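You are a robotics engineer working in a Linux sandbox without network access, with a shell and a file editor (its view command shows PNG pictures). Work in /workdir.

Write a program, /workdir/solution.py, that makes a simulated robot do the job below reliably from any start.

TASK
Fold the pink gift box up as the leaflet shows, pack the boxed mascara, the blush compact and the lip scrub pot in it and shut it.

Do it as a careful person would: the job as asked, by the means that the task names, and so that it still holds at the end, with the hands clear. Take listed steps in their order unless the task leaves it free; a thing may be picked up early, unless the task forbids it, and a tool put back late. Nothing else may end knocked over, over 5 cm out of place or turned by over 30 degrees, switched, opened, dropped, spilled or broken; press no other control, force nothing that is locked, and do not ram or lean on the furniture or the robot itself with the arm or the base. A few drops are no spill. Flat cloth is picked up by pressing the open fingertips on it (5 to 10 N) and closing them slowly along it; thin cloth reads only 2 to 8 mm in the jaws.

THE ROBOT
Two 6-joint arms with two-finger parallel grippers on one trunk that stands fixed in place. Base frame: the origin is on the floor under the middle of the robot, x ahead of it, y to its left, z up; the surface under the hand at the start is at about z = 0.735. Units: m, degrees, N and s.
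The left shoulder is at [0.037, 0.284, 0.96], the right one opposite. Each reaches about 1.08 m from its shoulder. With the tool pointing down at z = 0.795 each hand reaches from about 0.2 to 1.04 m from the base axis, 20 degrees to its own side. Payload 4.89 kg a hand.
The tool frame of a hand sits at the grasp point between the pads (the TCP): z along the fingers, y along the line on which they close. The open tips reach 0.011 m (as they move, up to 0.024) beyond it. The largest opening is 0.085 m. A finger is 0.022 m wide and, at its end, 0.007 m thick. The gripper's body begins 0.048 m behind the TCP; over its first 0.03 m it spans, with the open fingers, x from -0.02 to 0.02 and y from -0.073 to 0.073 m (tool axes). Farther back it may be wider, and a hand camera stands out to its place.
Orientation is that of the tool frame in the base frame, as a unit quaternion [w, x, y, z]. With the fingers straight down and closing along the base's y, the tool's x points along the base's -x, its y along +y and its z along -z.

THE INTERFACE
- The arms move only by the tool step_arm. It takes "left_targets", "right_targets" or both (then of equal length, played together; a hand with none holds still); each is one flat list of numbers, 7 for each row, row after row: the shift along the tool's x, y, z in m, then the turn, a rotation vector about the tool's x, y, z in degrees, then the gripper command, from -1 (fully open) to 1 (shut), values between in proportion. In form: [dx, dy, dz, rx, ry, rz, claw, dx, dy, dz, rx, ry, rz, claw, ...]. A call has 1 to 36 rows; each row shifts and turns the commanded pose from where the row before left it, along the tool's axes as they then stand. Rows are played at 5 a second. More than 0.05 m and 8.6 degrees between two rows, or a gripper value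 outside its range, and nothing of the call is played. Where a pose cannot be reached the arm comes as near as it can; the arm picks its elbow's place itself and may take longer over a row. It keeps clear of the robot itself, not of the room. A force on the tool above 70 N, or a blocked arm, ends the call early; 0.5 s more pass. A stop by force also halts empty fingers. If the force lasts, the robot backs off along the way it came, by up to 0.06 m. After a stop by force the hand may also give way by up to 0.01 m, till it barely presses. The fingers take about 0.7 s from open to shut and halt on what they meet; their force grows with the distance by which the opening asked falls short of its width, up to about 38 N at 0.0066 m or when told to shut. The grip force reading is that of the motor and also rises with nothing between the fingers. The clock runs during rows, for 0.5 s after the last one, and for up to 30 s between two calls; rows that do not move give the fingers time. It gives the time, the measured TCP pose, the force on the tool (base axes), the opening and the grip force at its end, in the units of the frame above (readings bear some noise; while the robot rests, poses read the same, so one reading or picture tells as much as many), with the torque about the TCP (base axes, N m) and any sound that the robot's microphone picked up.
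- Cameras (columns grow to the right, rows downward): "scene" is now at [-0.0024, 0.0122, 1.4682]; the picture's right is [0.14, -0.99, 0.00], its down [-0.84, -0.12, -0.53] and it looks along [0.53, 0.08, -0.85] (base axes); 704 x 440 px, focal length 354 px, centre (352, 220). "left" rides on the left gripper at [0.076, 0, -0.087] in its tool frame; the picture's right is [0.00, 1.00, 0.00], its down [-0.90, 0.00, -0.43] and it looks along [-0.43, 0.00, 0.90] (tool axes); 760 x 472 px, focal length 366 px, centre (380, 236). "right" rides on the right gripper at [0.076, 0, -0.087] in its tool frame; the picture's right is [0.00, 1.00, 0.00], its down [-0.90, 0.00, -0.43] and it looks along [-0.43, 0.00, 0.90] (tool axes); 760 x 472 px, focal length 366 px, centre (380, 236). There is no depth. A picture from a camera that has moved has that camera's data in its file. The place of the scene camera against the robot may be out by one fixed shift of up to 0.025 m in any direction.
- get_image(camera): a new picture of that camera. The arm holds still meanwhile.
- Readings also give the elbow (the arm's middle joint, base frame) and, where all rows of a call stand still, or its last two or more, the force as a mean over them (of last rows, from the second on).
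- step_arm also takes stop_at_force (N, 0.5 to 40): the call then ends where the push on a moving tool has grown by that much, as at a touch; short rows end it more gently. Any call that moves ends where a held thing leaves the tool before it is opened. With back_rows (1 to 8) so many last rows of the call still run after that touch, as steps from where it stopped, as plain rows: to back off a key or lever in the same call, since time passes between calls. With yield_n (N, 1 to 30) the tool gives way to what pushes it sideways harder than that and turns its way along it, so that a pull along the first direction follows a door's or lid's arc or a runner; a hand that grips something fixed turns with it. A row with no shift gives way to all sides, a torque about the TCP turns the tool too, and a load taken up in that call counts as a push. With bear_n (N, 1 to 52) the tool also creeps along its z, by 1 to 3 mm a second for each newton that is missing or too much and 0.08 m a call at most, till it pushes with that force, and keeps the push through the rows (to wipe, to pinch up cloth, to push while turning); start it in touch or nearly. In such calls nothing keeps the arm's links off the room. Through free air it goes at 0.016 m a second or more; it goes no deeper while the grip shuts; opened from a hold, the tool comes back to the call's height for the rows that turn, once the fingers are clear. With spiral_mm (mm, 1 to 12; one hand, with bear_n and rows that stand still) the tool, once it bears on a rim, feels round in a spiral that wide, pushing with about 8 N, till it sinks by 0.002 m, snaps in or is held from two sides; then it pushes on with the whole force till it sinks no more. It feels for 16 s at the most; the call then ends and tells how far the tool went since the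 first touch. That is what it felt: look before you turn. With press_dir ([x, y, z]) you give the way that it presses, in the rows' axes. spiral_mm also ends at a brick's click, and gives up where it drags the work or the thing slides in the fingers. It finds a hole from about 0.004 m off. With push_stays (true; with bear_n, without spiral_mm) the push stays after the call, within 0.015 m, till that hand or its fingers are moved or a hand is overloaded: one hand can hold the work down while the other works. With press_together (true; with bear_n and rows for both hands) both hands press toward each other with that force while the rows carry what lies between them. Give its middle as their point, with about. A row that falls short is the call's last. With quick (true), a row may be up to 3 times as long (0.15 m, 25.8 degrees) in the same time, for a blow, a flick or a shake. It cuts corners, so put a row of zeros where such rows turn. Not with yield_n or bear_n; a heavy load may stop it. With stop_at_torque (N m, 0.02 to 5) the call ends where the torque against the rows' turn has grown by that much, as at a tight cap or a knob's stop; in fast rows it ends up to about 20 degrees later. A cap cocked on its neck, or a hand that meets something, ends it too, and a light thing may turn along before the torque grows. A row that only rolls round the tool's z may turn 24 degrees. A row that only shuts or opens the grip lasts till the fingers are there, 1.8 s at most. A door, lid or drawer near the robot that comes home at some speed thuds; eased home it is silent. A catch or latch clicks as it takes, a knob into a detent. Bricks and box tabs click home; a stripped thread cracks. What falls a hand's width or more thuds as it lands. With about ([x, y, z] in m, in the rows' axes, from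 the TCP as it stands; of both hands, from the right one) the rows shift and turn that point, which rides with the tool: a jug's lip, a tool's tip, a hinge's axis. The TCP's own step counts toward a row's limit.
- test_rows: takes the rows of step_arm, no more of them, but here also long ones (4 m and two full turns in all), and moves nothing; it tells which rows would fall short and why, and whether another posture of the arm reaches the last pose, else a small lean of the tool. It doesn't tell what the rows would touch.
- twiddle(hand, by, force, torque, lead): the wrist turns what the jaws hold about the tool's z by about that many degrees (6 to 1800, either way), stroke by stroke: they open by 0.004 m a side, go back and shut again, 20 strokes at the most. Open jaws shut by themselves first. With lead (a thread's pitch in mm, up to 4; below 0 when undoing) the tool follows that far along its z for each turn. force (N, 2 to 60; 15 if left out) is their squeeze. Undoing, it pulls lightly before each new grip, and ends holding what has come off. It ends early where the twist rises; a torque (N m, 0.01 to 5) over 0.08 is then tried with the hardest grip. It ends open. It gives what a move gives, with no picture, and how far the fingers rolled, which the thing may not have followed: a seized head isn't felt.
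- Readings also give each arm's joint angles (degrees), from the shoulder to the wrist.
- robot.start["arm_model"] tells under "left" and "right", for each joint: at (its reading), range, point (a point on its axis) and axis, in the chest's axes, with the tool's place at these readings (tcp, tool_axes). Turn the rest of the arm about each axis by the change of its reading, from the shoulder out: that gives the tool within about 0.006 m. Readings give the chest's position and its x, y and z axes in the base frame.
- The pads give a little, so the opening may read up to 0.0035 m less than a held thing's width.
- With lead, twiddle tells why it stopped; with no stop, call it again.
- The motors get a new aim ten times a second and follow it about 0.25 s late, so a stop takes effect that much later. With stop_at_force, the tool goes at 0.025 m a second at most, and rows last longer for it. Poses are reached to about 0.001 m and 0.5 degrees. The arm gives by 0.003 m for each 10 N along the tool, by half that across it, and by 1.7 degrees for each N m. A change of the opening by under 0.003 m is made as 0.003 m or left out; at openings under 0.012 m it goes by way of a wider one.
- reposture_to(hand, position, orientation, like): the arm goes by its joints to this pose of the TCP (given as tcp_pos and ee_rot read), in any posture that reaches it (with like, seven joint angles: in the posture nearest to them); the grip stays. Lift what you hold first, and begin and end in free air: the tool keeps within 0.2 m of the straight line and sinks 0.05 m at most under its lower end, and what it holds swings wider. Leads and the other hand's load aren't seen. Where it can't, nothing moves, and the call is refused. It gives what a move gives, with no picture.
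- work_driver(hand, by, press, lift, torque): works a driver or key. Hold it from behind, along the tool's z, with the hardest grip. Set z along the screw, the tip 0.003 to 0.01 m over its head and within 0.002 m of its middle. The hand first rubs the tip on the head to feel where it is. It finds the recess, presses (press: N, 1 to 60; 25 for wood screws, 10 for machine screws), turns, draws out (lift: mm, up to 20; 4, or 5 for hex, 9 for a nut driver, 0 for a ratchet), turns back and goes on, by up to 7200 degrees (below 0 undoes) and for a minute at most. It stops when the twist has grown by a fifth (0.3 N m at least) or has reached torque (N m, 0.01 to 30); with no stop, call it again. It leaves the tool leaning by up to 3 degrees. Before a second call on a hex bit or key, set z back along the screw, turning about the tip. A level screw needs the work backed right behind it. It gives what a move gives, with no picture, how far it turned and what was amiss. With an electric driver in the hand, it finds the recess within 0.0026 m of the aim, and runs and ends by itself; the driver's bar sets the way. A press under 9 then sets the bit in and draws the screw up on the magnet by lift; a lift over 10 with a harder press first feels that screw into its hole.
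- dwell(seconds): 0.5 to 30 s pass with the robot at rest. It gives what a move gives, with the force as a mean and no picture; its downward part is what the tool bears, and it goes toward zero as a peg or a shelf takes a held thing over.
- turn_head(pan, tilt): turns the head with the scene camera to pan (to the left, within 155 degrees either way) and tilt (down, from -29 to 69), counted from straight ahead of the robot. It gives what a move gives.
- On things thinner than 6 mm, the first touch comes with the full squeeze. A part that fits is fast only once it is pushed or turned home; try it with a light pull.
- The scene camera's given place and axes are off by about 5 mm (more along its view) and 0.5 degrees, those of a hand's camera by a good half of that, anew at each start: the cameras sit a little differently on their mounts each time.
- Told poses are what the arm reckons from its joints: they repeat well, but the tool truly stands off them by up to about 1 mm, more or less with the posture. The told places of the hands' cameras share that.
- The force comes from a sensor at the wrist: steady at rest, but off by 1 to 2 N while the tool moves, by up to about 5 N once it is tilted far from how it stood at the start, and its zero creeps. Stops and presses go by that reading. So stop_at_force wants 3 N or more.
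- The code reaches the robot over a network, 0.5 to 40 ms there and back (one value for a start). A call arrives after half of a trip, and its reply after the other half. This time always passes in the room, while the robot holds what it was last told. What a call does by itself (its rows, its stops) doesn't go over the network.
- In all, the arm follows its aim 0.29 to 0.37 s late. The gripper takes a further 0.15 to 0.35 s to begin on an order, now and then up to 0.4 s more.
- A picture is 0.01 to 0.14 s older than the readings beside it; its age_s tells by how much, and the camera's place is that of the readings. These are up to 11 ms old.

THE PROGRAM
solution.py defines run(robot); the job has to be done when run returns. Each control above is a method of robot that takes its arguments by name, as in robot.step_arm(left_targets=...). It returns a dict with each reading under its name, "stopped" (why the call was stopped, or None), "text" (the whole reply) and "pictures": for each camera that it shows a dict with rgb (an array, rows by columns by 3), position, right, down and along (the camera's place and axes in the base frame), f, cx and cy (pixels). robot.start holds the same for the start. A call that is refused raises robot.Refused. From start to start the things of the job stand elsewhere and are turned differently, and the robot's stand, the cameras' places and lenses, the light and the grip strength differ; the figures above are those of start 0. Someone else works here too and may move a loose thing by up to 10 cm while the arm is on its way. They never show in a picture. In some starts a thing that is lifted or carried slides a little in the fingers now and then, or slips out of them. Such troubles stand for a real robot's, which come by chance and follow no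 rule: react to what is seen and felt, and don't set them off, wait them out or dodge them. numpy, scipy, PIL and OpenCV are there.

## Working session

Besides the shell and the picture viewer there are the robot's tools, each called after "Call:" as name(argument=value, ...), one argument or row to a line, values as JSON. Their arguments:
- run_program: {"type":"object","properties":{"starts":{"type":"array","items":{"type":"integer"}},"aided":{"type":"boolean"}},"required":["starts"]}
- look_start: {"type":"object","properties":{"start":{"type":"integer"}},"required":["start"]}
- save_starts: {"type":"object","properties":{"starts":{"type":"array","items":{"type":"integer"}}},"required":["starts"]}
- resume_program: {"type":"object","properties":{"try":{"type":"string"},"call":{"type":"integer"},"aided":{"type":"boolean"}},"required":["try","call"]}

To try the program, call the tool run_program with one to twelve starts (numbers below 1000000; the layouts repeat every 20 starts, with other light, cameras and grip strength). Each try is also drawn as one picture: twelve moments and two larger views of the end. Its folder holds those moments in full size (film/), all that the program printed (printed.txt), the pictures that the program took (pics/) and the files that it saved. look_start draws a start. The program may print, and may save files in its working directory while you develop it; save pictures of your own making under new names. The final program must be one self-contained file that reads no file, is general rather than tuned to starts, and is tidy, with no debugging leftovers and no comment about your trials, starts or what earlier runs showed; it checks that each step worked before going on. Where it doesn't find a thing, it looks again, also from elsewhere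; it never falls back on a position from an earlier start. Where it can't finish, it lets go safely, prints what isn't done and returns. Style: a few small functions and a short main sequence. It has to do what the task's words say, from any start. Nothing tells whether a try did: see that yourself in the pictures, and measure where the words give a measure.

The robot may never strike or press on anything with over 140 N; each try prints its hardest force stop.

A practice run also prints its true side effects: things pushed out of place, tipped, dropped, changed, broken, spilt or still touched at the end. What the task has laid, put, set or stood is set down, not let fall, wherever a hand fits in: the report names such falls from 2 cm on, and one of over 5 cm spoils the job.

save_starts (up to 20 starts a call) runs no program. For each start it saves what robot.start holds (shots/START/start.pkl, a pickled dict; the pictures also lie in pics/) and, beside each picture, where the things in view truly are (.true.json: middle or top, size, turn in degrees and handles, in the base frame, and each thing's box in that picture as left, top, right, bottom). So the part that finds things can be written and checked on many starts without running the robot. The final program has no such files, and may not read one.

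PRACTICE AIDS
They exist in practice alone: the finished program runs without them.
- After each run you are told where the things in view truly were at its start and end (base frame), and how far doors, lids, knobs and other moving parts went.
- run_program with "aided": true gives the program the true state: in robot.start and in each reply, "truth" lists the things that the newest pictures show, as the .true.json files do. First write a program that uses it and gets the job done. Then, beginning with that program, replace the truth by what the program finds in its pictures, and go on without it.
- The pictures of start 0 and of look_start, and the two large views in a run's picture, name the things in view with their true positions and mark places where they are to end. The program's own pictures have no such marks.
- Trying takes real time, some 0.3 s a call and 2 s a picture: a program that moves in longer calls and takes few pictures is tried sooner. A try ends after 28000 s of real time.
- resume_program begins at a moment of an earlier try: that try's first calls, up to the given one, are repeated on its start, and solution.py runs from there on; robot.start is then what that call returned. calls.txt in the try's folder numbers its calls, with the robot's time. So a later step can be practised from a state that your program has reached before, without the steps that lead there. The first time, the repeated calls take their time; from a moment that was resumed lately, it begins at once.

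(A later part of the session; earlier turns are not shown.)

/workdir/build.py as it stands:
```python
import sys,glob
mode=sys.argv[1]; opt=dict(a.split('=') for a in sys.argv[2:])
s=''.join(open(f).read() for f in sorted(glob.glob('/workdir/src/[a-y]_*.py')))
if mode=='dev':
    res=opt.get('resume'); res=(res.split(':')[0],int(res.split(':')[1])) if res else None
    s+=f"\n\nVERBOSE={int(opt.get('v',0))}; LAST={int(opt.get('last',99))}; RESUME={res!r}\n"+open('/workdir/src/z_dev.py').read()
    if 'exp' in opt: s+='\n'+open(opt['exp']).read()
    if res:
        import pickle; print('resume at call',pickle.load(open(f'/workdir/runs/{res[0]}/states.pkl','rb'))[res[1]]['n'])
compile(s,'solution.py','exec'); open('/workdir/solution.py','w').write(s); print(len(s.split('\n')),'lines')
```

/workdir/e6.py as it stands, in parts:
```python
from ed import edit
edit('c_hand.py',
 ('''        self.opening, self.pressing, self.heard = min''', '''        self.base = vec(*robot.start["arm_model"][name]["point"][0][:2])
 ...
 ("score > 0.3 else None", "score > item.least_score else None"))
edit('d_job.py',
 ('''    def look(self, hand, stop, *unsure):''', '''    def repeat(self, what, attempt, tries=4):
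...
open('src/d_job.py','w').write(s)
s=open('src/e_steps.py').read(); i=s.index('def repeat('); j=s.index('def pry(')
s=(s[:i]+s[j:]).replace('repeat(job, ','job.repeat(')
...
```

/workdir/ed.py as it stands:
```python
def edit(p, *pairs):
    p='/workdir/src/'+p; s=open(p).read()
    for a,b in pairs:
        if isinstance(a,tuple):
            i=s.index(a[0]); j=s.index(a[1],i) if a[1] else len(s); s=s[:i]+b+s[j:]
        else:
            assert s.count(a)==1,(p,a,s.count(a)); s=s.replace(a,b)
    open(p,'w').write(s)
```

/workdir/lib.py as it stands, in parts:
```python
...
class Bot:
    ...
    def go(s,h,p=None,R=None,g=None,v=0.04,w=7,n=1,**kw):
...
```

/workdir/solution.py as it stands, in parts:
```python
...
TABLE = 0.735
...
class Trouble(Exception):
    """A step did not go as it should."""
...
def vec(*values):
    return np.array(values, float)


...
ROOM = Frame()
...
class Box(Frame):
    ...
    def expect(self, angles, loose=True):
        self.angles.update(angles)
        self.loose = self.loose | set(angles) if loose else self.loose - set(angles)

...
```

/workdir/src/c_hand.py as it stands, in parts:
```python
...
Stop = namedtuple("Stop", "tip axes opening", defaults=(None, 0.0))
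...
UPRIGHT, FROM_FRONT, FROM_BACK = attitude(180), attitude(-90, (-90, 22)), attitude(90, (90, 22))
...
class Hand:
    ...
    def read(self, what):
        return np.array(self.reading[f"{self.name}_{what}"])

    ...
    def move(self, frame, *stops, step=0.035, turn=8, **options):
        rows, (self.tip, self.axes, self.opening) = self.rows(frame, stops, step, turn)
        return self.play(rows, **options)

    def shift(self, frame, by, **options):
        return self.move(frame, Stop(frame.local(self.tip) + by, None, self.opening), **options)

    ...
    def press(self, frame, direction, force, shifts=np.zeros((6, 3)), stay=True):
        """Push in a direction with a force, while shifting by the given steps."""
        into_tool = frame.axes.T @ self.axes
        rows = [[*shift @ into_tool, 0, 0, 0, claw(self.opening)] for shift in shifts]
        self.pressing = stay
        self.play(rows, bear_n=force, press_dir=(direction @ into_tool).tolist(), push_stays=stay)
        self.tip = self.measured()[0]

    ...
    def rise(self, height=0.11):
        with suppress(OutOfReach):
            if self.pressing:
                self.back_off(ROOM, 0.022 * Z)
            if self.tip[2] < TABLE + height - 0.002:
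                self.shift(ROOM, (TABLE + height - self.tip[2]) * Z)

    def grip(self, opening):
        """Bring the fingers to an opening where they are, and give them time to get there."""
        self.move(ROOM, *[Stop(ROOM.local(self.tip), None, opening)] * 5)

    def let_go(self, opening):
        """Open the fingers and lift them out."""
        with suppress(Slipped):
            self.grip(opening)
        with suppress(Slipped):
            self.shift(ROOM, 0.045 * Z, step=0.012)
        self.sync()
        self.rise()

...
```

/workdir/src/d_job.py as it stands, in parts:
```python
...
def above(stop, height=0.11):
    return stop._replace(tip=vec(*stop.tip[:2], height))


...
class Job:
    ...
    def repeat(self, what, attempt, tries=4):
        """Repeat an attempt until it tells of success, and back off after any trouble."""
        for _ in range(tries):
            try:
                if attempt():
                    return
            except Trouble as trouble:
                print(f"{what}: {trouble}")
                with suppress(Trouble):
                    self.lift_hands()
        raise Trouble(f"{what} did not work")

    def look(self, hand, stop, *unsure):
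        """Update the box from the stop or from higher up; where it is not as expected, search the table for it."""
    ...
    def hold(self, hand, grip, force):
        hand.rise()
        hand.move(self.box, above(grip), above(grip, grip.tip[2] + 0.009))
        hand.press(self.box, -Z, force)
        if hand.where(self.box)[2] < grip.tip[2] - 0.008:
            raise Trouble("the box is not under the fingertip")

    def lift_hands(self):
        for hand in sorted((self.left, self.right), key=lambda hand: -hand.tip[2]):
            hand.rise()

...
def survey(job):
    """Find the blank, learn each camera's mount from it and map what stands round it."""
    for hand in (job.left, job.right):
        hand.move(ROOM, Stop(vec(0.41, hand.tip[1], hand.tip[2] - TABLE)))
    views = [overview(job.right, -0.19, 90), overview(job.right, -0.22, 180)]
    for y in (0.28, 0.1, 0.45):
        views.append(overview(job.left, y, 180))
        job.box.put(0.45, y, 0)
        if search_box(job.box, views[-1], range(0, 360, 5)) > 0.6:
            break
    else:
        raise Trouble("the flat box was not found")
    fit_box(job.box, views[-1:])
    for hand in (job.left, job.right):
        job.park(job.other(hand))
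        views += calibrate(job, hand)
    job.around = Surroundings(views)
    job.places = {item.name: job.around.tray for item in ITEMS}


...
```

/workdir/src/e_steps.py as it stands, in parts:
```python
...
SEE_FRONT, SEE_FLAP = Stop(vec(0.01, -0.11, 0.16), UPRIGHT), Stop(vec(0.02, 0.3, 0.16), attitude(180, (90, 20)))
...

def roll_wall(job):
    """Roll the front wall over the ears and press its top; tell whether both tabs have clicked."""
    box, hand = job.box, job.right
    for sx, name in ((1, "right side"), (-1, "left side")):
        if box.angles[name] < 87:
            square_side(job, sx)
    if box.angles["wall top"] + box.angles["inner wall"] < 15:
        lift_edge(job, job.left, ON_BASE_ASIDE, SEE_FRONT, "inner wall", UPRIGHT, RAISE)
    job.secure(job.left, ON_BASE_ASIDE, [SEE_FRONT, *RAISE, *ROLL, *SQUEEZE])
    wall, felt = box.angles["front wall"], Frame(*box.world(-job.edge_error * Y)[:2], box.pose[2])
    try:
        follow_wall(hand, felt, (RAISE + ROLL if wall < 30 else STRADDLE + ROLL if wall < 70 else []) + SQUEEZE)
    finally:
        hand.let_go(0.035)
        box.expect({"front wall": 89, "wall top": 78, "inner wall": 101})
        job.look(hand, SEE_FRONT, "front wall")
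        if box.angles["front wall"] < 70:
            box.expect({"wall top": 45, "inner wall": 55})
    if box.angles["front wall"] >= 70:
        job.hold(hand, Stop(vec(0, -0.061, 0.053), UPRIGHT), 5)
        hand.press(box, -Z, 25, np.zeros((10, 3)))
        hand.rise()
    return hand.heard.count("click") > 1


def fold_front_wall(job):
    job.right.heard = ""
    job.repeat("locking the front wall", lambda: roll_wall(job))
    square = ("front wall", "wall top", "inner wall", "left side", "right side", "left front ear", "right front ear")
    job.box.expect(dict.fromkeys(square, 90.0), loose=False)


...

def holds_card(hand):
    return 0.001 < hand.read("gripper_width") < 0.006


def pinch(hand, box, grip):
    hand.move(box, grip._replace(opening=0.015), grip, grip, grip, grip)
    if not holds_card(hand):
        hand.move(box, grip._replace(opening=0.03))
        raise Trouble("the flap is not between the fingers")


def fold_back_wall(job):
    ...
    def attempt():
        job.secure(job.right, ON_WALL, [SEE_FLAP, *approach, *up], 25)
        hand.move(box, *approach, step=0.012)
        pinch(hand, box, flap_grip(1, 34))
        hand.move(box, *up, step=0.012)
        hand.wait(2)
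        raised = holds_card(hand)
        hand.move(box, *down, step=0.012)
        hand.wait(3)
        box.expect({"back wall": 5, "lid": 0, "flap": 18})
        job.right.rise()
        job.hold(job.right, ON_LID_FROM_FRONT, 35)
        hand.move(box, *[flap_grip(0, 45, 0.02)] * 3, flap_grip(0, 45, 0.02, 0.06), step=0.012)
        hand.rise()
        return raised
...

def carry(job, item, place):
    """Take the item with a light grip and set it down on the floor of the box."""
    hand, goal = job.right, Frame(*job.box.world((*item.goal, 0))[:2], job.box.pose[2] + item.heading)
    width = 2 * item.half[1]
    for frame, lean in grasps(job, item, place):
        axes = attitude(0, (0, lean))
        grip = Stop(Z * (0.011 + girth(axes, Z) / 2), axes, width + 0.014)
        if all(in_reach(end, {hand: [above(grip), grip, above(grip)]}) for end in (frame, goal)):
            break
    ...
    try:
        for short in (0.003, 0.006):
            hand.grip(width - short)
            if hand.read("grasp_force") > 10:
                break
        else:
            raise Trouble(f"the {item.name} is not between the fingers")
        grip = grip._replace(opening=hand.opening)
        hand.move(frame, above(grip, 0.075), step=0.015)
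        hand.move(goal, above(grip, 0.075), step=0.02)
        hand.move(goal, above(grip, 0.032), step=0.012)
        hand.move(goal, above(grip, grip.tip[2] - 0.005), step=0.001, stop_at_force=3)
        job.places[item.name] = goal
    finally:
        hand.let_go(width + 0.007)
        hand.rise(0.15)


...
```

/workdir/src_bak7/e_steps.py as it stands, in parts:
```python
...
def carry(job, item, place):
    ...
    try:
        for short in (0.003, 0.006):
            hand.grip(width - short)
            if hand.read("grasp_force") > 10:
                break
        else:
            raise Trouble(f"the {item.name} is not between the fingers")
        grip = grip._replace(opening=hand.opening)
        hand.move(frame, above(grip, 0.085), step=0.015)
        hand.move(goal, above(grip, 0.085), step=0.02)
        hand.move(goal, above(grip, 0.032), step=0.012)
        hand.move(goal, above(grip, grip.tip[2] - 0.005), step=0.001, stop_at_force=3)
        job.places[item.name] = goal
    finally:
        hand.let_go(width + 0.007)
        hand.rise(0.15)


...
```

Call:
resume_program(
  try="066_start9",
  call=46,
  aided=true,
)

```text
start 9: the program ran to its end; ended at 1525 s after 820 calls; force stops 0; side effects: none; picture: runs/067_start9/film.png
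truly, at the start (base frame, m): pink gift box middle [0.463, 0.259, 0.736], turned 151.0 degrees; boxed mascara middle [0.401, -0.282, 0.749], turned 169.0 degrees; pink gift box inside top [0.462, 0.258, 0.738], turned 151.0 degrees; blush compact middle [0.433, -0.212, 0.748], turned 152.0 degrees; lip scrub pot middle [0.428, -0.134, 0.749], turned 173.0 degrees; pink gift box left side middle [0.557, 0.206, 0.736], turned to -0.0 degrees (shut 90.0, open 0.0); pink gift box left back ear middle [0.512, 0.127, 0.736], turned to 0.0 degrees (shut 90.0, open 0.0); gift box leaflet middle [0.726, 0.099, 0.868], turned -91.0 degrees; pink gift box back wall middle [0.418, 0.18, 0.736], turned to -0.0 degrees (shut 90.0, open 0.0); pink gift box left front ear middle [0.603, 0.286, 0.736], turned to -0.0 degrees (shut 90.0, open 0.0); spares tray middle [0.422, -0.207, 0.743], turned 164.0 degrees; pink gift box left lid wing middle [0.459, 0.054, 0.736], turned to 0.0 degrees (shut 90.0, open 0.0); pink gift box front wall middle [0.507, 0.339, 0.736], turned to -0.0 degrees (shut 90.0, open 0.0); pink gift box lid middle [0.375, 0.105, 0.736], turned to -0.0 degrees (shut 90.0, open 0.0); pink gift box wall top middle [0.521, 0.363, 0.736], turned to -0.0 degrees (shut 90.0, open 0.0); pink gift box inner wall middle [0.535, 0.387, 0.736], turned to -0.0 degrees (shut 90.0, open 0.0)
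truly, at the end (base frame, m): pink gift box middle [0.464, 0.225, 0.736], turned 0.0 degrees; pink gift box inside top [0.464, 0.227, 0.738], turned 0.0 degrees; pink gift box lid middle [0.464, 0.232, 0.785], turned to 92.7 degrees (shut 90.0, open 0.0); pink gift box wall top middle [0.464, 0.162, 0.785], turned to 92.6 degrees (shut 90.0, open 0.0); pink gift box back wall middle [0.464, 0.293, 0.761], turned to 87.5 degrees (shut 90.0, open 0.0); pink gift box right lid wing middle [0.541, 0.229, 0.767], turned to 98.6 degrees (shut 90.0, open 0.0); pink gift box right back ear middle [0.52, 0.288, 0.76], turned to 89.7 degrees (shut 90.0, open 0.0); pink gift box right side middle [0.547, 0.225, 0.761], turned to 91.5 degrees (shut 90.0, open 0.0); pink gift box left back ear middle [0.408, 0.288, 0.76], turned to 90.8 degrees (shut 90.0, open 0.0); pink gift box left lid wing middle [0.386, 0.229, 0.767], turned to 96.8 degrees (shut 90.0, open 0.0); pink gift box lid flap middle [0.464, 0.17, 0.765], turned to 86.9 degrees (shut 90.0, open 0.0); pink gift box inner wall middle [0.464, 0.165, 0.761], turned to 86.5 degrees (shut 90.0, open 0.0); pink gift box left side middle [0.38, 0.225, 0.761], turned to 91.5 degrees (shut 90.0, open 0.0); pink gift box front wall middle [0.464, 0.158, 0.761], turned to 89.4 degrees (shut 90.0, open 0.0); pink gift box right front ear middle [0.518, 0.162, 0.76], turned to 89.6 degrees (shut 90.0, open 0.0); pink gift box left front ear middle [0.41, 0.162, 0.76], turned to 89.6 degrees (shut 90.0, open 0.0)
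truly, parts that move: pink gift box left side turns from 90 (shut) to 0 (open) degrees: -0 at the start, -0 to 160.2 on the way, 91.5 at the end; pink gift box left back ear turns from 90 (shut) to 0 (open) degrees: 0 at the start, -76.6 to 156.9 on the way, 90.8 at the end; pink gift box back wall turns from 90 (shut) to 0 (open) degrees: -0 at the start, -0 to 90.5 on the way, 87.5 at the end; pink gift box left front ear turns from 90 (shut) to 0 (open) degrees: -0 at the start, -76.6 to 153.6 on the way, 89.6 at the end; pink gift box left lid wing turns from 90 (shut) to 0 (open) degrees: 0 at the start, 0 to 162.9 on the way, 96.8 at the end; pink gift box front wall turns from 90 (shut) to 0 (open) degrees: -0 at the start, -0 to 90.6 on the way, 89.4 at the end; pink gift box lid turns from 90 (shut) to 0 (open) degrees: -0 at the start, -0.8 to 92.7 on the way, 92.7 at the end; pink gift box wall top turns from 90 (shut) to 0 (open) degrees: -0 at the start, -0 to 97.1 on the way, 92.6 at the end
```

```bash
cd /workdir; grep -v "^      #" runs/067_start9/log.txt | cut -c1-170 | grep -E "slide|==| ! | > |low|item|turn" | head -60; for s in 2 4 6 17 11 12 13 14 15 18 16; do echo -n "$s: "; grep -E "^ +#[0-9]+ > " runs/066_start$s/log.txt | grep -v heard | cut -c1-120 | tr '\n' '|'; echo; done
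```

```text
== 1 turning the blank #46 0s real 0s
 #52 slide [  0.463   0.258 150.429] -> [  0.44    0.32  150.429] tests 2 [[0.11, -0.1], [-0.1, 0.17]]
 #70 slide [  0.441   0.324 150.862] -> [  0.441   0.324 124.862] tests 4 [[0.11, -0.1], [-0.1, 0.17]]
 #88 slide [  0.443   0.325 124.276] -> [  0.46    0.4   124.276] tests 6 [[0.11, -0.1], [-0.1, 0.17]]
 #106 slide [  0.464   0.405 124.654] -> [ 0.464  0.405 98.654] tests 8 [[0.11, -0.1], [-0.11, 0.09]]
 #124 slide [ 0.465  0.408 99.019] -> [ 0.46   0.42  99.019] tests 10 [[0.1, 0.17], [-0.11, -0.1]]
 #143 slide [ 0.46   0.422 99.021] -> [ 0.46   0.422 73.021] tests 13 [[0.11, 0.09], [-0.11, -0.1]]
 #161 slide [ 0.46   0.423 73.365] -> [ 0.46   0.423 47.365] tests 15 [[0.1, 0.17], [-0.11, -0.1]]
 #179 slide [ 0.464  0.425 47.121] -> [ 0.464  0.425 21.121] tests 17 [[0.1, 0.17], [-0.11, -0.1]]
 #197 slide [ 0.465  0.427 20.726] -> [0.465 0.427 0.   ] tests 19 [[-0.1, 0.17], [0.11, -0.1]]
== 2 the sides #213 368s real 338s
 #219 slide [ 0.464  0.427 -0.38 ] -> [ 0.46  0.28 -0.38] tests 20 [[0.0, 0.2], [0.0, -0.0]]
 #275 slide [0.467 0.285 0.059] -> [0.44  0.28  0.059] tests 24 [[0.0, 0.2], [0.0, -0.0]]
== 3 the ears #328 558s real 569s
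 #364 slide [ 0.439  0.281 -0.632] -> [ 0.46   0.26  -0.632] tests 36 [[0.0, 0.2], [0.0, -0.0]]
 #404 slide [ 0.462  0.262 -0.142] -> [ 0.46   0.24  -0.142] tests 45 [[0.0, 0.2], [0.0, -0.0]]
== 4 the front wall #436 755s real 801s
   #495 ! stopped in row 4 (right hand): the held thing left the tool; the commanded pose is now the measured one
   #497 ! stopped in row 2 (right hand): the held thing left the tool; the commanded pose is now the measured one
   #499 ! stopped in row 3 (right hand): the held thing left the tool; the commanded pose is now the measured one
   #531 ! stopped in row 3 (right hand): the held thing left the tool; the commanded pose is now the measured one
   #537 ! stopped in row 1 (right hand): the held thing left the tool; the commanded pose is now the measured one
   #553 ! stopped in row 2 (right hand): the held thing left the tool; the commanded pose is now the measured one
   #555 ! stopped in row 3 (right hand): the held thing left the tool; the commanded pose is now the measured one
   #563 > heard: click, click
== 5 the back wall #574 968s real 1119s
== 6 the wings and flap #627 1057s real 1220s
   #666 > right hand out of reach, approached as far as the arm can: row 3 (row 3: the arm would meet the other arm; short by 0.007 m and 0.0 degrees)
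 #693 slide [ 0.461  0.246 -0.365] -> [ 0.46   0.22  -0.365] tests 70 [[0.0, 0.2], [0.0, -0.0]]
== 7 standing the lid up #744 1247s real 1446s
== 8 packing #775 1317s real 1537s
== 9 shutting the lid #841 1448s real 1688s
== end #866 1525s real 1796s err(-0.8,-2.2,-0.2) BW=85/88 FL=88/87 LBE=90/91 LW=95/97 LID=90/93 RBE=94/90 RW=95/99
2: 
4: 
6: 
17: 
11: 
12: 
13: 
14: 
15: 
18: 
16: 
```

View /workdir/runs/067_start9/film.png

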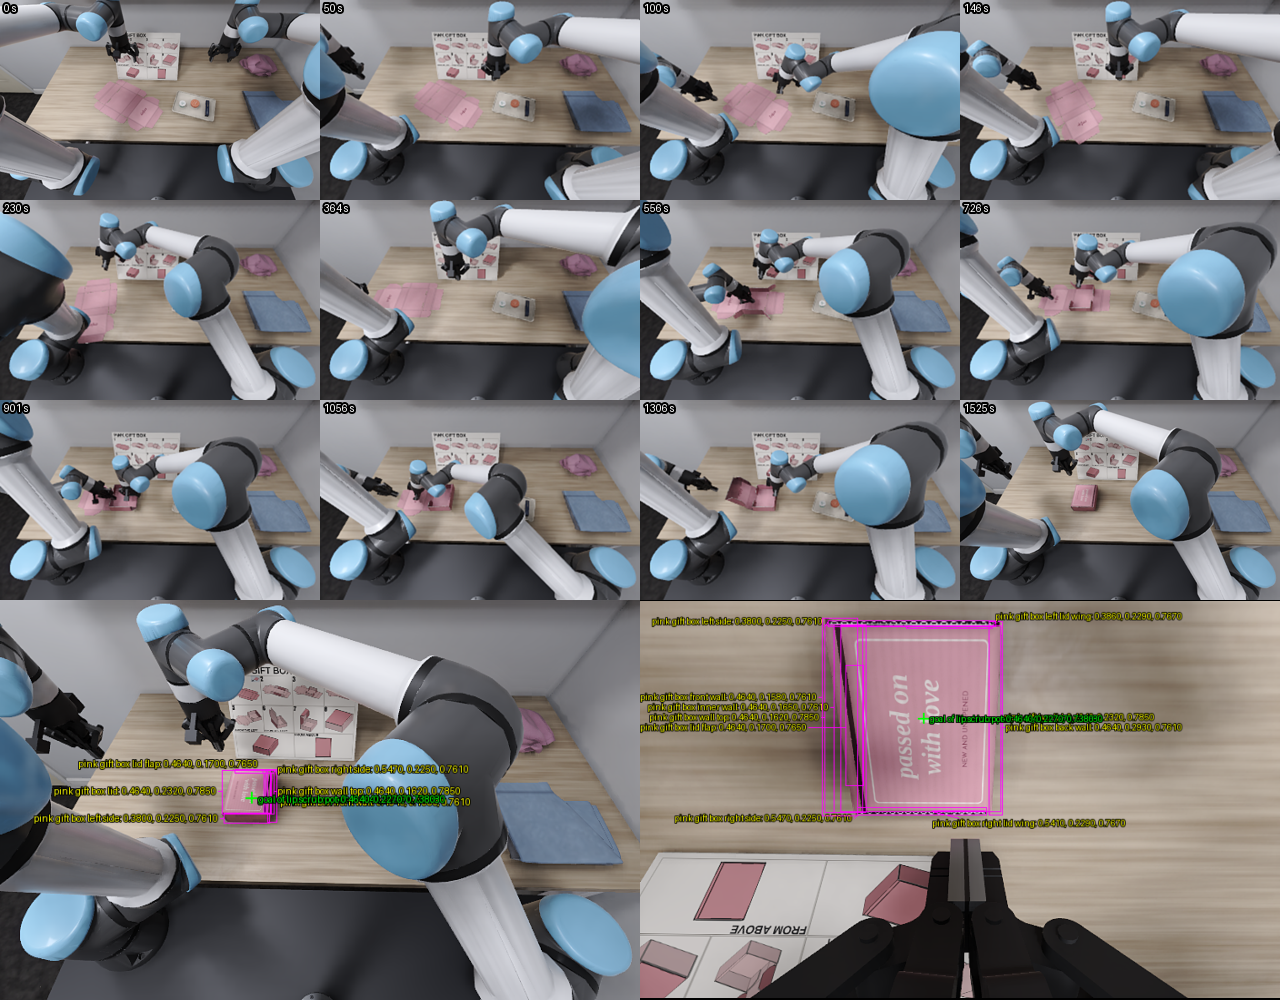

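```bash
cd /workdir; awk '/== 4/,/== 5/' runs/067_start9/log.txt | cut -c1-150 | sed -n '1,135p'
```

```text
== 4 the front wall #436 755s real 801s
      #437 l move [ -0.3 199.9  19.5] F[ 0.1 -2.7  0.9] w0.0 g20.9 
      #438 l move [ -0.6 200.  109.5] F[ 0.6 -1.6  0.7] w0.0 g20.9 
      #439 r move [  10.6 -110.3  159.6] F[-0.3  1.   0.1] w0.0 g19.2 
      #440 l move [  0.3  48.4 109.6] F[ 0.  -1.9  0.7] w0.0 g20.9 
      #441 r move [  10.6 -110.3  159.6] F[-0.2  1.1 -0.4] w0.0 g18.9 
      #442 r wait [  10.5 -110.3  159.6] F[-0.1  1.1 -0.1] w0.0 g19.3 
 #443 766s look r  (0.461,0.243,-0.1) a=0.94/401 err(-1.2,-0.2,-0.1) LBE=94/93 LFE=90/91 LS=86/86 RBE=90/90 RFE=88/88 RS=86/86
      #445 l move [ 0.9 48.3 11.7] F[-0.4 -1.8  1.5] w0.0 g21.1 
      #446 l press [ 0.7 48.5  4.4] F[-4.8 -5.5 35.5] w0.0 g20.5 
      #447 r move [   9.2 -110.4  160.3] F[-0.5  1.   0.1] w0.0 g18.8 
      #448 r wait [   9.2 -110.3  160.4] F[-0.3  1.1 -0.1] w0.0 g19.8 
 #449 772s look r  (0.461,0.243,-0.1) a=0.94/406 err(-0.8,-0.5,-0.1) LBE=94/93 LFE=90/91 LS=86/86 RBE=90/90 RFE=88/88 RS=86/86
      #451 r move [111.9 -19.   35.8] F[ 0.  -0.4 -0.5] w0.0 g19.2 
      #452 r move [ 96.9 -18.9  36.8] F[ 4.   1.3 -0.6] w0.0 g16.3 RS=92
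      #453 r move [111.5 -19.2  36.2] F[-1.1  0.5 -0.2] w0.0 g19.1 
      #454 r move [111.8 -19.3 110.1] F[-0.2  0.4 -0.3] w0.0 g19.1 
      #455 r move [  10.1 -109.6  160.7] F[-0.   0.5  0.6] w0.0 g19.1 
      #456 r wait [  10.  -109.6  160.5] F[0.3 0.7 0.3] w0.0 g19.2 
 #457 782s look r  (0.462,0.243,-0.1) a=0.93/404 err(-1.5,-0.4,-0.1) LBE=94/93 LFE=90/91 LS=86/86 RBE=91/90 RFE=87/88 RS=92/92
      #459 r move [-112.6  -19.8   36.4] F[-0.   0.4 -0.3] w0.0 g19.1 
      #460 r move [-96.  -19.5  36.1] F[-0.4  0.2 -0.1] w0.0 g19.1 LS=89
      #461 r move [-112.6  -19.    36. ] F[-0.6  0.4 -0.5] w0.0 g18.8 
      #462 r move [-112.8  -20.4  110.1] F[-0.6  0.4 -0.8] w0.0 g18.9 
      #463 r move [   9.9 -110.4  160. ] F[-0.5  0.6  0.3] w0.0 g18.8 
      #464 r wait [  10.  -110.4  159.9] F[-0.7  0.5  0.1] w0.0 g19.1 
 #465 793s look r  (0.462,0.244,-0.2) a=0.97/407 err(-1.2,-0.4,-0.2) LBE=94/93 LFE=90/91 LS=89/89 RBE=90/90 RFE=87/88 RS=92/92
      #467 r move [  -0.7 -182.4    8. ] F[-0.2  0.7  0.3] w0.0 g19.0 
      #468 r move [  -1.1 -182.6    0.8] F[-0.4  0.6  0.1] w0.0 g19.1 
      #469 r move [  -0.3 -178.7    0.5] F[-0.7 -0.6  2.4] w0.0 g18.9 
      #470 r press [  -0.6 -173.6    0.6] F[ -2.5 -12.4   4.9] w0.0 g18.5 
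      #471 r press [  -0.4 -172.    10.2] F[  0.5 -12.3   1. ] w0.0 g19.2 WT=5 IW=5
      #472 r press [  -0.4 -168.3   21.1] F[ -0.2 -11.3   2.3] w0.0 g19.2 WT=12 IW=12
      #473 r press [  -0.6 -161.9   30.9] F[  0.3 -11.1   5.3] w0.0 g18.8 WT=15 IW=23
      #474 r press [  -0.6 -153.4   39.7] F[-0.1 -8.1  5.9] w0.0 g19.0 IW=38
      #475 r move [  -0.5 -174.8   38.3] F[-0.4  1.  -0.1] w0.0 g19.3 WT=2 IW=14
      #476 r move [  -0.5 -175.6  109.2] F[-0.2  0.9 -0.2] w0.0 g19.0 
      #477 r move [  10.2 -110.8  160. ] F[-0.2  0.2 -0.3] w0.0 g19.5 
      #478 r wait [  10.1 -110.9  159.8] F[-0.2  0.1 -0.4] w0.0 g19.3 
 #479 813s look r inner wall (0.462,0.245,-0.2) a=0.95/404 err(-1.4,-0.5,0.0) IW=10 LBE=94/93 LFE=90/91 LS=88/89 RBE=90/90 RFE=88/88 RS=92/92 WT=7
      #480 r move [  10.4 -109.3  160. ] F[-0.5  0.5 -0.4] w0.0 g19.1 
      #481 r wait [  10.4 -109.3  160. ] F[-0.5  0.6 -0.3] w0.0 g18.8 
 #482 817s look r  (0.462,0.245,-0.3) a=0.96/411 err(-1.7,-0.5,-0.1) IW=12 LBE=93/93 LFE=90/91 LS=89/89 RBE=90/90 RFE=88/88 RS=92/92 WT=6
      #484 r move [  -0.4 -189.4   34.8] F[-0.7  0.6 -0.3] w0.0 g19.1 
      #485 r move [  -0.  -186.4    3.4] F[0.1 0.4 0. ] w0.0 g18.7 
      #486 r move [  -0.3 -175.3    3.3] F[-1.7 -8.1  1.2] w0.0 g19.0 
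      #487 r move [  -0.  -167.    20.5] F[-1.2 -9.7  3.7] w0.0 g18.7 WT=9 IW=30
      #488 r move [  -0.2 -151.6   39. ] F[ 0.4 -4.2  1. ] w0.0 g18.7 FW=6 WT=16 IW=42
      #489 r move [   0.  -129.9   62. ] F[-1.5 -2.1 -1.5] w0.0 g18.8 FW=25
      #490 r move [  -0.1 -100.8   79.4] F[-1.2 -1.8 -1. ] w0.0092 g0.0 FW=54 WT=12 IW=36
      #491 r move [  0.1 -72.1  74.7] F[ 0.3 -1.3  1. ] w0.0304 g0.0 FW=78
      #492 r move [ -0.2 -52.9  59.7] F[ 0.8 -3.3  2.9] w0.0396 g0.2 RFE=90 FW=91 WT=18 IW=45
      #493 r move [ -0.3 -48.7  43.5] F[ 0.5 -1.8  3.9] w0.0436 g0.5 WT=47 IW=49
      #494 r move [  0.2 -47.9  34.5] F[-0.   0.4  3. ] w0.0432 g1.3 WT=63
   #495 ! stopped in row 4 (right hand): the held thing left the tool; the commanded pose is now the measured one
      #495 r move [  0.1 -49.4  26.9] F[0.5 0.7 1.5] w0.0364 g1.6 WT=78
      #496 r move [ -0.1 -50.2  25.6] F[0.3 1.2 2.9] w0.036 g0.6 WT=81
   #497 ! stopped in row 2 (right hand): the held thing left the tool; the commanded pose is now the measured one
      #497 r move [ -0.6 -52.9  18.6] F[0.9 3.5 1. ] w0.0316 g1.7 FW=88 WT=95
      #498 r move [ -0.2 -52.5  17.9] F[-1.4  2.   2.7] w0.0316 g1.0 
   #499 ! stopped in row 3 (right hand): the held thing left the tool; the commanded pose is now the measured one
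      #499 r move [ -0.4 -55.   11.4] F[1.  2.3 0.8] w0.0256 g1.8 WT=97 IW=59
      #500 r move [ -0.3 -55.1  11.5] F[-2.6  1.2  2.8] w0.026 g2.1 
      #501 r move [  0.4 -57.5  12.8] F[-1.   2.5 -0.1] w0.0208 g26.3 WT=89 IW=74
      #502 r move [  0.6 -60.2  14.2] F[-0.6  3.9 -1.3] w0.0164 g22.4 WT=76 IW=94
      #503 r move [  0.4 -60.5  14.9] F[-0.3  4.9 -2.1] w0.0152 g19.9 WT=74 IW=98
      #504 r move [  0.4 -60.8  15. ] F[-0.2  4.2 -1.8] w0.0148 g18.9 
      #505 r move [  0.5 -61.3  14.2] F[ 0.1 -1.6  1.1] w0.014 g17.0 WT=72 IW=102
      #506 r move [  0.5 -61.4  13.9] F[ 1.1  0.4 -0.9] w0.0136 g16.9 
      #507 r press [  0.5 -61.6  13.9] F[-2.5 -3.6 16.4] w0.0136 g16.2 
      #508 r press [  0.7 -61.4  12.1] F[-4.2 -5.3 23.3] w0.0136 g16.2 IW=103
      #509 r press [  1.6 -61.1   3. ] F[-3.  -6.2 29.6] w0.0136 g16.5 
      #510 r move [  1.5 -60.8  -1.3] F[-0.3 -2.5 20.2] w0.04 g5.3 WT=70 IW=105
      #511 r move [ -0.3 -61.9  34.1] F[-0.3  0.6  0.2] w0.0352 g0.0 
      #512 r move [ -0.3 -61.1 110.1] F[-0.8  0.6 -0.5] w0.0352 g0.1 
      #513 r move [   9.7 -109.5  160.5] F[-0.9  0.6 -0.2] w0.0 g20.1 
      #514 r wait [   9.5 -109.4  160.4] F[-0.9  0.8  0. ] w0.0 g19.9 
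 #515 872s look r front wall (0.463,0.244,-0.2) a=0.93/258 err(-1.2,-0.8,-0.2) FW=89/90 IW=101/105 LBE=93/93 LFE=90/90 LS=90/90 RBE=90/90 RFE=88/90 RS
      #516 r move [  0.3 -60.3  62.3] F[-1.   0.6  0.7] w0.0 g20.6 RFE=88 LFE=89 FW=51 WT=54 IW=62
      #517 r press [  0.2 -60.3  52.5] F[-1.6  0.5  3.1] w0.0 g20.4 WT=57 IW=65
      #518 r press [  0.4 -59.3  51.8] F[-6.3 -1.4 23.3] w0.0 g16.1 RFE=94 LFE=97 WT=55 IW=67
      #519 r move [  0.5 -60.6  62.8] F[-0.8  0.4 -0.3] w0.0 g20.3 LS=90 RFE=88 LFE=91 IW=62
      #520 r move [  0.  -60.6 109.8] F[-0.3  0.1 -0.1] w0.0 g19.7 
      #521 r move [  10.2 -110.1  160.1] F[-0.4  0.7  0. ] w0.0 g20.1 
      #522 r wait [  10.2 -110.2  160. ] F[-0.5  0.9 -0.1] w0.0 g20.1 
 #523 884s look r  (0.464,0.244,-0.0) a=0.62/303 err(0.0,-0.7,-0.0) FW=93/50 IW=101/62 LBE=94/93 LFE=90/91 LS=89/90 RBE=90/90 RFE=88/88 RS=92/92 WT=78
      #525 r move [  0.  -51.8  23.5] F[-0.4  1.8  9.9] w0.0408 g6.5 RFE=120 LFE=128 FW=58 WT=58
      #526 r move [  0.2 -54.4  15.2] F[2.  2.5 8.8] w0.0416 g5.3 RFE=103 LFE=113
      #527 r move [ -0.2 -57.3  16. ] F[2.6 3.5 6.2] w0.0412 g5.1 RFE=89 LFE=88 FW=53
      #528 r move [ -0.5 -59.8  16.9] F[0.8 1.2 4.1] w0.04 g3.5 FW=48 IW=64
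      #529 r move [ -0.5 -61.4  17.6] F[-0.6  1.1  3.7] w0.0396 g2.6 FW=46
      #530 r move [ -0.5 -61.4  17.6] F[-0.9 -0.2  4.1] w0.0396 g3.0 
   #531 ! stopped in row 3 (right hand): the held thing left the tool; the commanded pose is now the measured one
      #531 r move [ -0.1 -62.   17.5] F[ 0.  -0.2  4.4] w0.0392 g1.3 RFE=94 LFE=96 FW=48
      #532 r move [  0.2 -61.8  14.2] F[-1.1 -3.1  5.7] w0.04 g2.5 
      #533 r move [  0.3 -61.4  14. ] F[-0.2 -0.9  5.2] w0.0396 g1.5 
      #534 r press [  0.3 -61.1   9.4] F[-2.3 -0.7 12.9] w0.0444 g3.4 RFE=88 LFE=88 WT=62 IW=61
      #535 r press [  0.3 -58.2   7.5] F[-4.9  5.4 24.1] w0.0516 g4.3 FW=45
      #536 r press [  0.3 -58.3  -3. ] F[-5.3  0.5 26.5] w0.0732 g4.5 LS=92 FW=32 WT=65
   #537 ! stopped in row 1 (right hand): the held thing left the tool; the commanded pose is now the measured one
      #537 r move [  0.6 -60.3   1.9] F[-2.8 -4.9  5.8] w0.0644 g3.9 FW=34 IW=62
      #538 r move [  0.3 -60.2  47.1] F[-0.3  0.8  2.3] w0.0364 g0.5 LFE=91 FW=38 WT=59 IW=67
      #539 r move [  0.7 -60.4 109.1] F[-0.7  0.3 -0.6] w0.0352 g0.1 FW=40 WT=55 IW=62
      #540 r move [  10.8 -110.5  158.9] F[-0.7  1.  -0.2] w0.0 g21.1 
      #541 r wait [  10.9 -110.5  158.8] F[-0.7  1.  -0.4] w0.0 g21.1 
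 #542 914s look r front wall (0.463,0.244,-0.2) a=0.69/323 err(-1.1,-0.6,-0.2) FW=40/40 IW=101/62 LBE=94/93 LFE=87/91 LS=91/92 RBE=90/90 RFE=88/88 RS=
      #543 r move [  10.  -109.5  160. ] F[-0.4 -0.  -0.3] w0.0 g21.1 
      #544 r wait [   9.9 -109.3  159.9] F[-0.4  0.1 -0.2] w0.0 g21.3 
 #545 919s look r  (0.463,0.244,-0.2) a=0.90/319 err(-1.3,-0.4,-0.2) FW=39/40 IW=63/62 LBE=94/93 LFE=86/91 LS=91/92 RBE=90/90 RFE=88/88 RS=91/92 WT=49
      #547 r move [ -0.8 -99.5  53. ] F[-1.   0.2 -0.6] w0.07 g0.1 
      #548 r move [ -0.7 -39.5  58.3] F[ 0.5 -2.8 -0.5] w0.0704 g1.4 FW=88
      #549 r move [ -0.2 -52.   57.9] F[-1.3 -1.8 -2.1] w0.0404 g0.8 
      #550 r move [ -0.6 -48.8  41.3] F[-0.1 -2.7  1.5] w0.0436 g1.1 
      #551 r move [ -0.7 -49.3  32.6] F[-1.7 -3.3  1.6] w0.0416 g1.9 
      #552 r move [ -0.3 -50.6  25.5] F[-0.2 -1.4  1.9] w0.0364 g1.2 WT=64 IW=69
   #553 ! stopped in row 2 (right hand): the held thing left the tool; the commanded pose is now the measured one
      #553 r move [ -1.1 -53.2  18.6] F[ 1.5 -0.5 -0.6] w0.0312 g2.1 WT=69 IW=77
      #554 r move [ -0.9 -52.9  18.2] F[-1.3 -3.4  2.5] w0.0316 g2.2 
   #555 ! stopped in row 3 (right hand): the held thing left the tool; the commanded pose is now the measured one
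      #555 r move [ -0.2 -56.1  12.4] F[1.8 0.5 0.1] w0.0244 g1.6 WT=74 IW=86
      #556 r move [ -0.1 -55.9  12.1] F[-1.9 -2.9  3.5] w0.0244 g2.7 
      #557 r move [  0.2 -60.8  11.9] F[ 0.3 -8.2 -0.9] w0.0132 g18.5 FW=90 WT=70 IW=105
      #558 r move [ -0.  -61.9  12.2] F[ 0.9 -2.5 -6.2] w0.0112 g23.3 IW=108
      #559 r move [ -0.  -61.9  12.4] F[-2.5  2.5 -8. ] w0.0112 g24.2 
      #560 r move [  0.1 -62.   12.5] F[-1.8  2.5 -7.8] w0.0116 g23.9 
      #561 r move [  0.1 -62.8  13.8] F[-0.6 -3.9 -3.5] w0.0092 g19.2 IW=110
      #562 r move [  0.1 -62.9  13.6] F[-1.9 -4.3 -0.2] w0.0092 g13.6 WT=76 IW=104
   #563 > heard: click, click
      #563 r press [  0.1 -62.7  12.9] F[-2.6 -9.3 14.9] w0.0096 g13.8 WT=80 IW=100
      #564 r move [  0.1 -61.2   6.4] F[-0.5  0.5  0.4] w0.0348 g0.1 
      #565 r move [ -0.1 -61.4  50.7] F[-0.8  0.5 -0.3] w0.0348 g0.1 
      #566 r move [  0.7 -61.1 110. ] F[-0.6  0.3 -0.5] w0.0348 g0.1 
      #567 r move [  10.3 -110.5  160.2] F[-0.2  0.5  0. ] w0.0 g18.9 
      #568 r wait [  10.2 -110.4  160. ] F[-0.3  0.7 -0.3] w0.0 g19.3 
 #569 958s look r front wall (0.463,0.245,-0.2) a=0.93/297 err(-1.1,-0.3,-0.1) FW=89/90 IW=101/99 LBE=93/93 LFE=86/90 LS=91/92 RBE=90/90 RFE=88/90 RS=
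```

```bash
cd /workdir; for s in 2 4 6 17 11 12 13 14 15 18 16; do echo "--- $s"; awk '/== 4/,/== 5/' runs/066_start$s/log.txt | grep -E "look r (inner|front)|heard|press .*F\[.* (1[0-9]|[2-4][0-9])\.[0-9]?\] w0.00[5-9]" | cut -c1-140; done
```

```text
--- 2
 #249 440s look r inner wall (0.523,0.162,-1.1) a=0.94/407 err(1.1,1.4,-0.0) IW=11 LBE=90/90 LFE=90/90 LS=87/87 RBE=92/91 RFE=91/91 RS=90/90
   #276 > heard: click, click
 #282 493s look r front wall (0.523,0.162,-1.0) a=0.94/285 err(1.2,1.2,-0.1) FW=89/90 IW=101/98 LBE=90/89 LFE=89/90 LS=90/90 RBE=91/91 RFE=9
--- 4
 #306 500s look r inner wall (0.491,0.225,1.1) a=0.94/419 err(-2.6,-1.0,0.1) IW=12 LBE=93/92 LFE=88/89 LS=90/89 RBE=92/91 RFE=88/88 RS=92/92
   #332 > heard: click, click
 #338 550s look r front wall (0.491,0.224,1.2) a=0.89/274 err(-2.3,-1.2,0.1) FW=90/90 IW=101/99 LBE=93/92 LFE=88/90 LS=90/90 RBE=91/91 RFE=8
--- 6
 #236 420s look r inner wall (0.398,0.104,-0.4) a=0.94/387 err(-0.1,1.7,-0.0) IW=6 LBE=92/91 LFE=90/90 LS=90/91 RBE=91/90 RFE=90/91 RS=92/92
 #268 472s look r front wall (0.398,0.104,-0.5) a=0.92/304 err(0.0,1.4,0.0) FW=90/90 IW=101/108 LBE=92/91 LFE=90/90 LS=91/91 RBE=90/90 RFE=9
 #292 505s look r front wall (0.398,0.104,-0.5) a=0.93/305 err(0.2,1.5,0.0) FW=90/90 IW=101/99 LBE=92/91 LFE=90/90 LS=91/91 RBE=91/90 RFE=90
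   #294 > heard: click, click
--- 17
 #313 528s look r inner wall (0.391,0.181,4.1) a=0.94/417 err(-2.2,-0.1,0.1) IW=11 LBE=92/91 LFE=91/91 LS=88/88 RBE=90/90 RFE=88/89 RS=87/87
   #338 > heard: click, click
      #338 r press [  2.  -63.6   9.2] F[-3.1 -5.4 12.2] w0.0091 g11.4 FW=90 WT=80 IW=100
 #344 577s look r front wall (0.392,0.181,4.2) a=0.93/298 err(-2.3,-0.3,0.2) FW=89/90 IW=101/99 LBE=92/91 LFE=90/90 LS=90/90 RBE=91/90 RFE=8
--- 11
 #268 463s look r inner wall (0.422,0.123,-1.8) a=0.92/407 err(-0.4,-0.5,0.0) IW=10 LBE=92/91 LFE=90/90 LS=87/88 RBE=92/92 RFE=89/90 RS=90/9
   #293 > heard: click, click
 #299 514s look r front wall (0.422,0.123,-1.9) a=0.93/299 err(-0.5,-0.5,0.1) FW=89/90 IW=101/99 LBE=92/91 LFE=90/90 LS=90/90 RBE=92/92 RFE=
--- 12
 #260 459s look r inner wall (0.420,0.204,0.7) a=0.94/418 err(-1.8,1.5,0.0) IW=6 LBE=92/92 LFE=90/90 LS=89/89 RBE=91/90 RFE=89/89 RS=92/92 W
 #294 514s look r front wall (0.421,0.203,0.8) a=0.93/280 err(-1.3,1.3,0.1) FW=89/90 IW=101/106 LBE=92/92 LFE=89/90 LS=90/90 RBE=90/90 RFE=8
   #312 > heard: click, click
 #318 548s look r front wall (0.421,0.203,0.8) a=0.92/295 err(-1.6,1.4,0.1) FW=89/90 IW=101/99 LBE=92/92 LFE=89/90 LS=90/90 RBE=91/90 RFE=89
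--- 13
 #275 473s look r inner wall (0.482,0.122,-1.8) a=0.92/418 err(0.2,2.5,0.0) IW=9 LBE=91/90 LFE=89/90 LS=89/88 RBE=92/91 RFE=90/91 RS=92/92 W
 #307 522s look r front wall (0.483,0.121,-1.7) a=0.91/303 err(0.5,2.2,0.2) FW=90/90 IW=101/109 LBE=91/90 LFE=89/90 LS=90/90 RBE=91/91 RFE=9
      #325 r press [  0.6 -64.5  10.3] F[-3.2 -7.  14.5] w0.0092 g15.2 WT=78 IW=102
   #326 > heard: click, click
      #326 r press [  1.3 -64.3   3.3] F[-5.3 -9.6 23.6] w0.0096 g5.2 WT=80 IW=100
 #332 559s look r front wall (0.483,0.121,-1.8) a=0.92/269 err(0.6,2.3,0.2) FW=91/90 IW=101/99 LBE=91/90 LFE=89/90 LS=90/90 RBE=91/91 RFE=90
--- 14
 #267 463s look r inner wall (0.461,0.194,-0.7) a=0.93/420 err(-1.3,1.4,0.1) IW=11 LBE=92/91 LFE=91/91 LS=90/90 RBE=91/90 RFE=89/90 RS=92/92
   #292 > heard: click, click
 #298 511s look r front wall (0.461,0.194,-0.6) a=0.94/262 err(-0.9,1.2,0.0) FW=90/90 IW=101/98 LBE=91/91 LFE=91/90 LS=91/90 RBE=90/90 RFE=8
--- 15
 #260 466s look r inner wall (0.515,0.181,0.5) a=0.95/400 err(-0.7,-0.4,0.2) IW=4 LBE=92/91 LFE=89/90 LS=88/87 RBE=92/91 RFE=89/89 RS=92/92 
   #286 > heard: click, click
      #286 r press [  0.7 -62.2   7.2] F[-1.  -5.1 12.3] w0.0092 g9.1 WT=80 IW=100
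 #292 517s look r front wall (0.515,0.181,0.7) a=0.93/291 err(-0.7,-0.7,0.3) FW=89/90 IW=101/98 LBE=93/91 LFE=89/90 LS=90/90 RBE=91/91 RFE=8
--- 18
 #298 522s look r inner wall (0.475,0.242,1.3) a=0.92/418 err(-0.7,-2.5,-0.1) IW=10 LBE=93/93 LFE=89/89 LS=88/88 RBE=92/91 RFE=88/88 RS=92/9
 #330 571s look r front wall (0.475,0.242,1.2) a=0.93/302 err(-0.6,-2.5,0.0) FW=90/90 IW=101/99 LBE=94/93 LFE=88/90 LS=90/90 RBE=92/91 RFE=8
   #332 > heard: click, click
--- 16
 #331 535s look r inner wall (0.433,0.264,-0.4) a=0.94/409 err(-2.1,-0.0,-0.0) IW=10 LBE=93/92 LFE=90/91 LS=90/90 RBE=91/90 RFE=88/88 RS=92/
 #364 588s look r front wall (0.433,0.263,-0.4) a=0.90/257 err(-1.9,-0.4,0.1) FW=90/90 IW=101/107 LBE=93/92 LFE=90/90 LS=90/90 RBE=91/90 RFE
      #382 r press [  0.4 -62.2   4.2] F[ 0.  -6.6 10.1] w0.0092 g5.6 WT=80 IW=101
 #388 620s look r front wall (0.433,0.263,-0.4) a=0.92/250 err(-1.6,-0.6,0.1) FW=90/90 IW=101/100 LBE=93/92 LFE=90/90 LS=90/90 RBE=90/90 RFE
   #390 > heard: click, click
```

```bash
cd /workdir; cat > e7.py <<'E'
from ed import edit
edit('c_hand.py',
 ('''    def let_go(self, opening):''', '''    def holds_card(self):
        return 0.001 < self.read("gripper_width") < 0.006

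    def let_go(self, opening):'''))
edit('d_job.py',
 ('''                with suppress(Trouble):
                    self.lift_hands()
        raise Trouble(f"{what} did not work")
''', '''                self.back_away()
        raise Trouble(f"{what} did not work")

    def back_away(self):
        """Let go of any pinched card and lift both hands."""
        for hand in (self.left, self.right):
            with suppress(Trouble, self.robot.Refused):
                if hand.holds_card():
                    hand.let_go(0.03)
        with suppress(Trouble, self.robot.Refused):
            self.lift_hands()
'''))
edit('e_steps.py',
 ('''def holds_card(hand):
    return 0.001 < hand.read("gripper_width") < 0.006


''', ''),
 ("if not holds_card(hand):", "if not hand.holds_card():"), ("raised = holds_card(hand)", "raised = hand.holds_card()"),
 ('''def roll_wall(job):
''', '''def wall_stands(job):
    """See whether the rolled front wall stands or has sprung back."""
    box = job.box
    box.expect({"front wall": 89, "wall top": 78, "inner wall": 101})
    job.look(job.right, SEE_FRONT, "front wall")
    if box.angles["front wall"] < 70:
        box.expect({"wall top": 52, "inner wall": 60})
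    return box.angles["front wall"] >= 70


def roll_wall(job):
'''),
 (('''        box.expect({"front wall": 89, "wall top": 78, "inner wall": 101})
        job.look(hand, SEE_FRONT''', 'def fold_front_wall'), '''        stands = wall_stands(job)
    if stands:
        job.hold(hand, Stop(vec(0, -0.061, 0.053), UPRIGHT), 5)
        hand.press(box, -Z, 25, np.zeros((10, 3)))
        hand.rise()
    return stands and wall_stands(job) and hand.heard.count("click") > 1


'''),
 ('lambda: roll_wall(job))', 'lambda: roll_wall(job), 7)'),
 ('''def carry(job, item, place):''', '''def set_down(hand, height, opening):
    """Lower what the fingers still hold until it touches, then let go."""
    with suppress(Trouble):
        if hand.read("grasp_force") > 3:
            hand.shift(ROOM, (TABLE + height - hand.tip[2]) * Z, step=0.001, stop_at_force=3)
    hand.let_go(opening)
    hand.rise(0.15)


def carry(job, item, place):'''),
 ("hand.move(frame, above(grip, 0.075), step=0.015)", "hand.move(frame, above(grip, 0.085), step=0.015)"),
 ("hand.move(goal, above(grip, 0.075), step=0.02)", "hand.move(goal, above(grip, 0.085), step=0.02)"),
 ('''        hand.move(goal, above(grip, grip.tip[2] - 0.005), step=0.001, stop_at_force=3)
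''', ''),
 ('''        hand.let_go(width + 0.007)
        hand.rise(0.15)
''', '''        set_down(hand, grip.tip[2] - 0.005, width + 0.007)
'''),
 ('''            break
    for hand in (job.left, job.right):
        with suppress(Trouble, robot.Refused):
            hand.rise(0.16)''', '''            job.back_away()
            return'''),
)
E
python e7.py; python build.py final; sed -n '/^def wall_stands/,/^def flap_grip/p;/^def set_down/,/^def pack_item/p;/^STEPS/,$p' solution.py; python -m pyflakes solution.py 2>&1 | head; awk 'length>130' solution.py | wc -l
```

```text
1292 lines
def wall_stands(job):
    """See whether the rolled front wall stands or has sprung back."""
    box = job.box
    box.expect({"front wall": 89, "wall top": 78, "inner wall": 101})
    job.look(job.right, SEE_FRONT, "front wall")
    if box.angles["front wall"] < 70:
        box.expect({"wall top": 52, "inner wall": 60})
    return box.angles["front wall"] >= 70


def roll_wall(job):
    """Roll the front wall over the ears and press its top; tell whether both tabs have clicked."""
    box, hand = job.box, job.right
    for sx, name in ((1, "right side"), (-1, "left side")):
        if box.angles[name] < 87:
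            square_side(job, sx)
    if box.angles["wall top"] + box.angles["inner wall"] < 15:
        lift_edge(job, job.left, ON_BASE_ASIDE, SEE_FRONT, "inner wall", UPRIGHT, RAISE)
    job.secure(job.left, ON_BASE_ASIDE, [SEE_FRONT, *RAISE, *ROLL, *SQUEEZE])
    wall, felt = box.angles["front wall"], Frame(*box.world(-job.edge_error * Y)[:2], box.pose[2])
    try:
        follow_wall(hand, felt, (RAISE + ROLL if wall < 30 else STRADDLE + ROLL if wall < 70 else []) + SQUEEZE)
    finally:
        hand.let_go(0.035)
        stands = wall_stands(job)
    if stands:
        job.hold(hand, Stop(vec(0, -0.061, 0.053), UPRIGHT), 5)
        hand.press(box, -Z, 25, np.zeros((10, 3)))
        hand.rise()
    return stands and wall_stands(job) and hand.heard.count("click") > 1


def fold_front_wall(job):
    job.right.heard = ""
    job.repeat("locking the front wall", lambda: roll_wall(job), 7)
    square = ("front wall", "wall top", "inner wall", "left side", "right side", "left front ear", "right front ear")
    job.box.expect(dict.fromkeys(square, 90.0), loose=False)


def flap_grip(wall, flap, opening=0.0, along=0.026):
def set_down(hand, height, opening):
    """Lower what the fingers still hold until it touches, then let go."""
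    with suppress(Trouble):
        if hand.read("grasp_force") > 3:
            hand.shift(ROOM, (TABLE + height - hand.tip[2]) * Z, step=0.001, stop_at_force=3)
    hand.let_go(opening)
    hand.rise(0.15)


def carry(job, item, place):
    """Take the item with a light grip and set it down on the floor of the box."""
    hand, goal = job.right, Frame(*job.box.world((*item.goal, 0))[:2], job.box.pose[2] + item.heading)
    width = 2 * item.half[1]
    for frame, lean in grasps(job, item, place):
        axes = attitude(0, (0, lean))
        grip = Stop(Z * (0.011 + girth(axes, Z) / 2), axes, width + 0.014)
        if all(in_reach(end, {hand: [above(grip), grip, above(grip)]}) for end in (frame, goal)):
            break
    else:
        raise Trouble(f"the {item.name} is out of reach")
    hand.move(frame, above(grip), above(grip, 0.04))
    if hand.move(frame, grip, step=0.004, stop_at_force=4):
        raise Trouble(f"the fingers met something over the {item.name}")
    try:
        for short in (0.003, 0.006):
            hand.grip(width - short)
            if hand.read("grasp_force") > 10:
                break
        else:
            raise Trouble(f"the {item.name} is not between the fingers")
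        grip = grip._replace(opening=hand.opening)
        hand.move(frame, above(grip, 0.085), step=0.015)
        hand.move(goal, above(grip, 0.085), step=0.02)
        hand.move(goal, above(grip, 0.032), step=0.012)
        job.places[item.name] = goal
    finally:
        set_down(hand, grip.tip[2] - 0.005, width + 0.007)


def pack_item(job, item):
STEPS = (("finding the box", survey), ("turning the blank", turn_blank), ("the sides", fold_sides), ("the ears", fold_ears),
         ("the front wall", fold_front_wall), ("the back wall", fold_back_wall), ("the wings and flap", fold_lid_parts),
         ("standing the lid up", stand_back_wall), ("packing", pack), ("shutting the lid", shut))


def run(robot):
    job = Job(robot)
    for number, (_, step) in enumerate(STEPS):
        try:
            step(job)
        except (Trouble, robot.Refused) as trouble:
            print(f"Stopped: {trouble}. Not done: {', '.join(name for name, _ in STEPS[number:])}.")
            job.back_away()
            return
python3.13: No module named pyflakes
7
```

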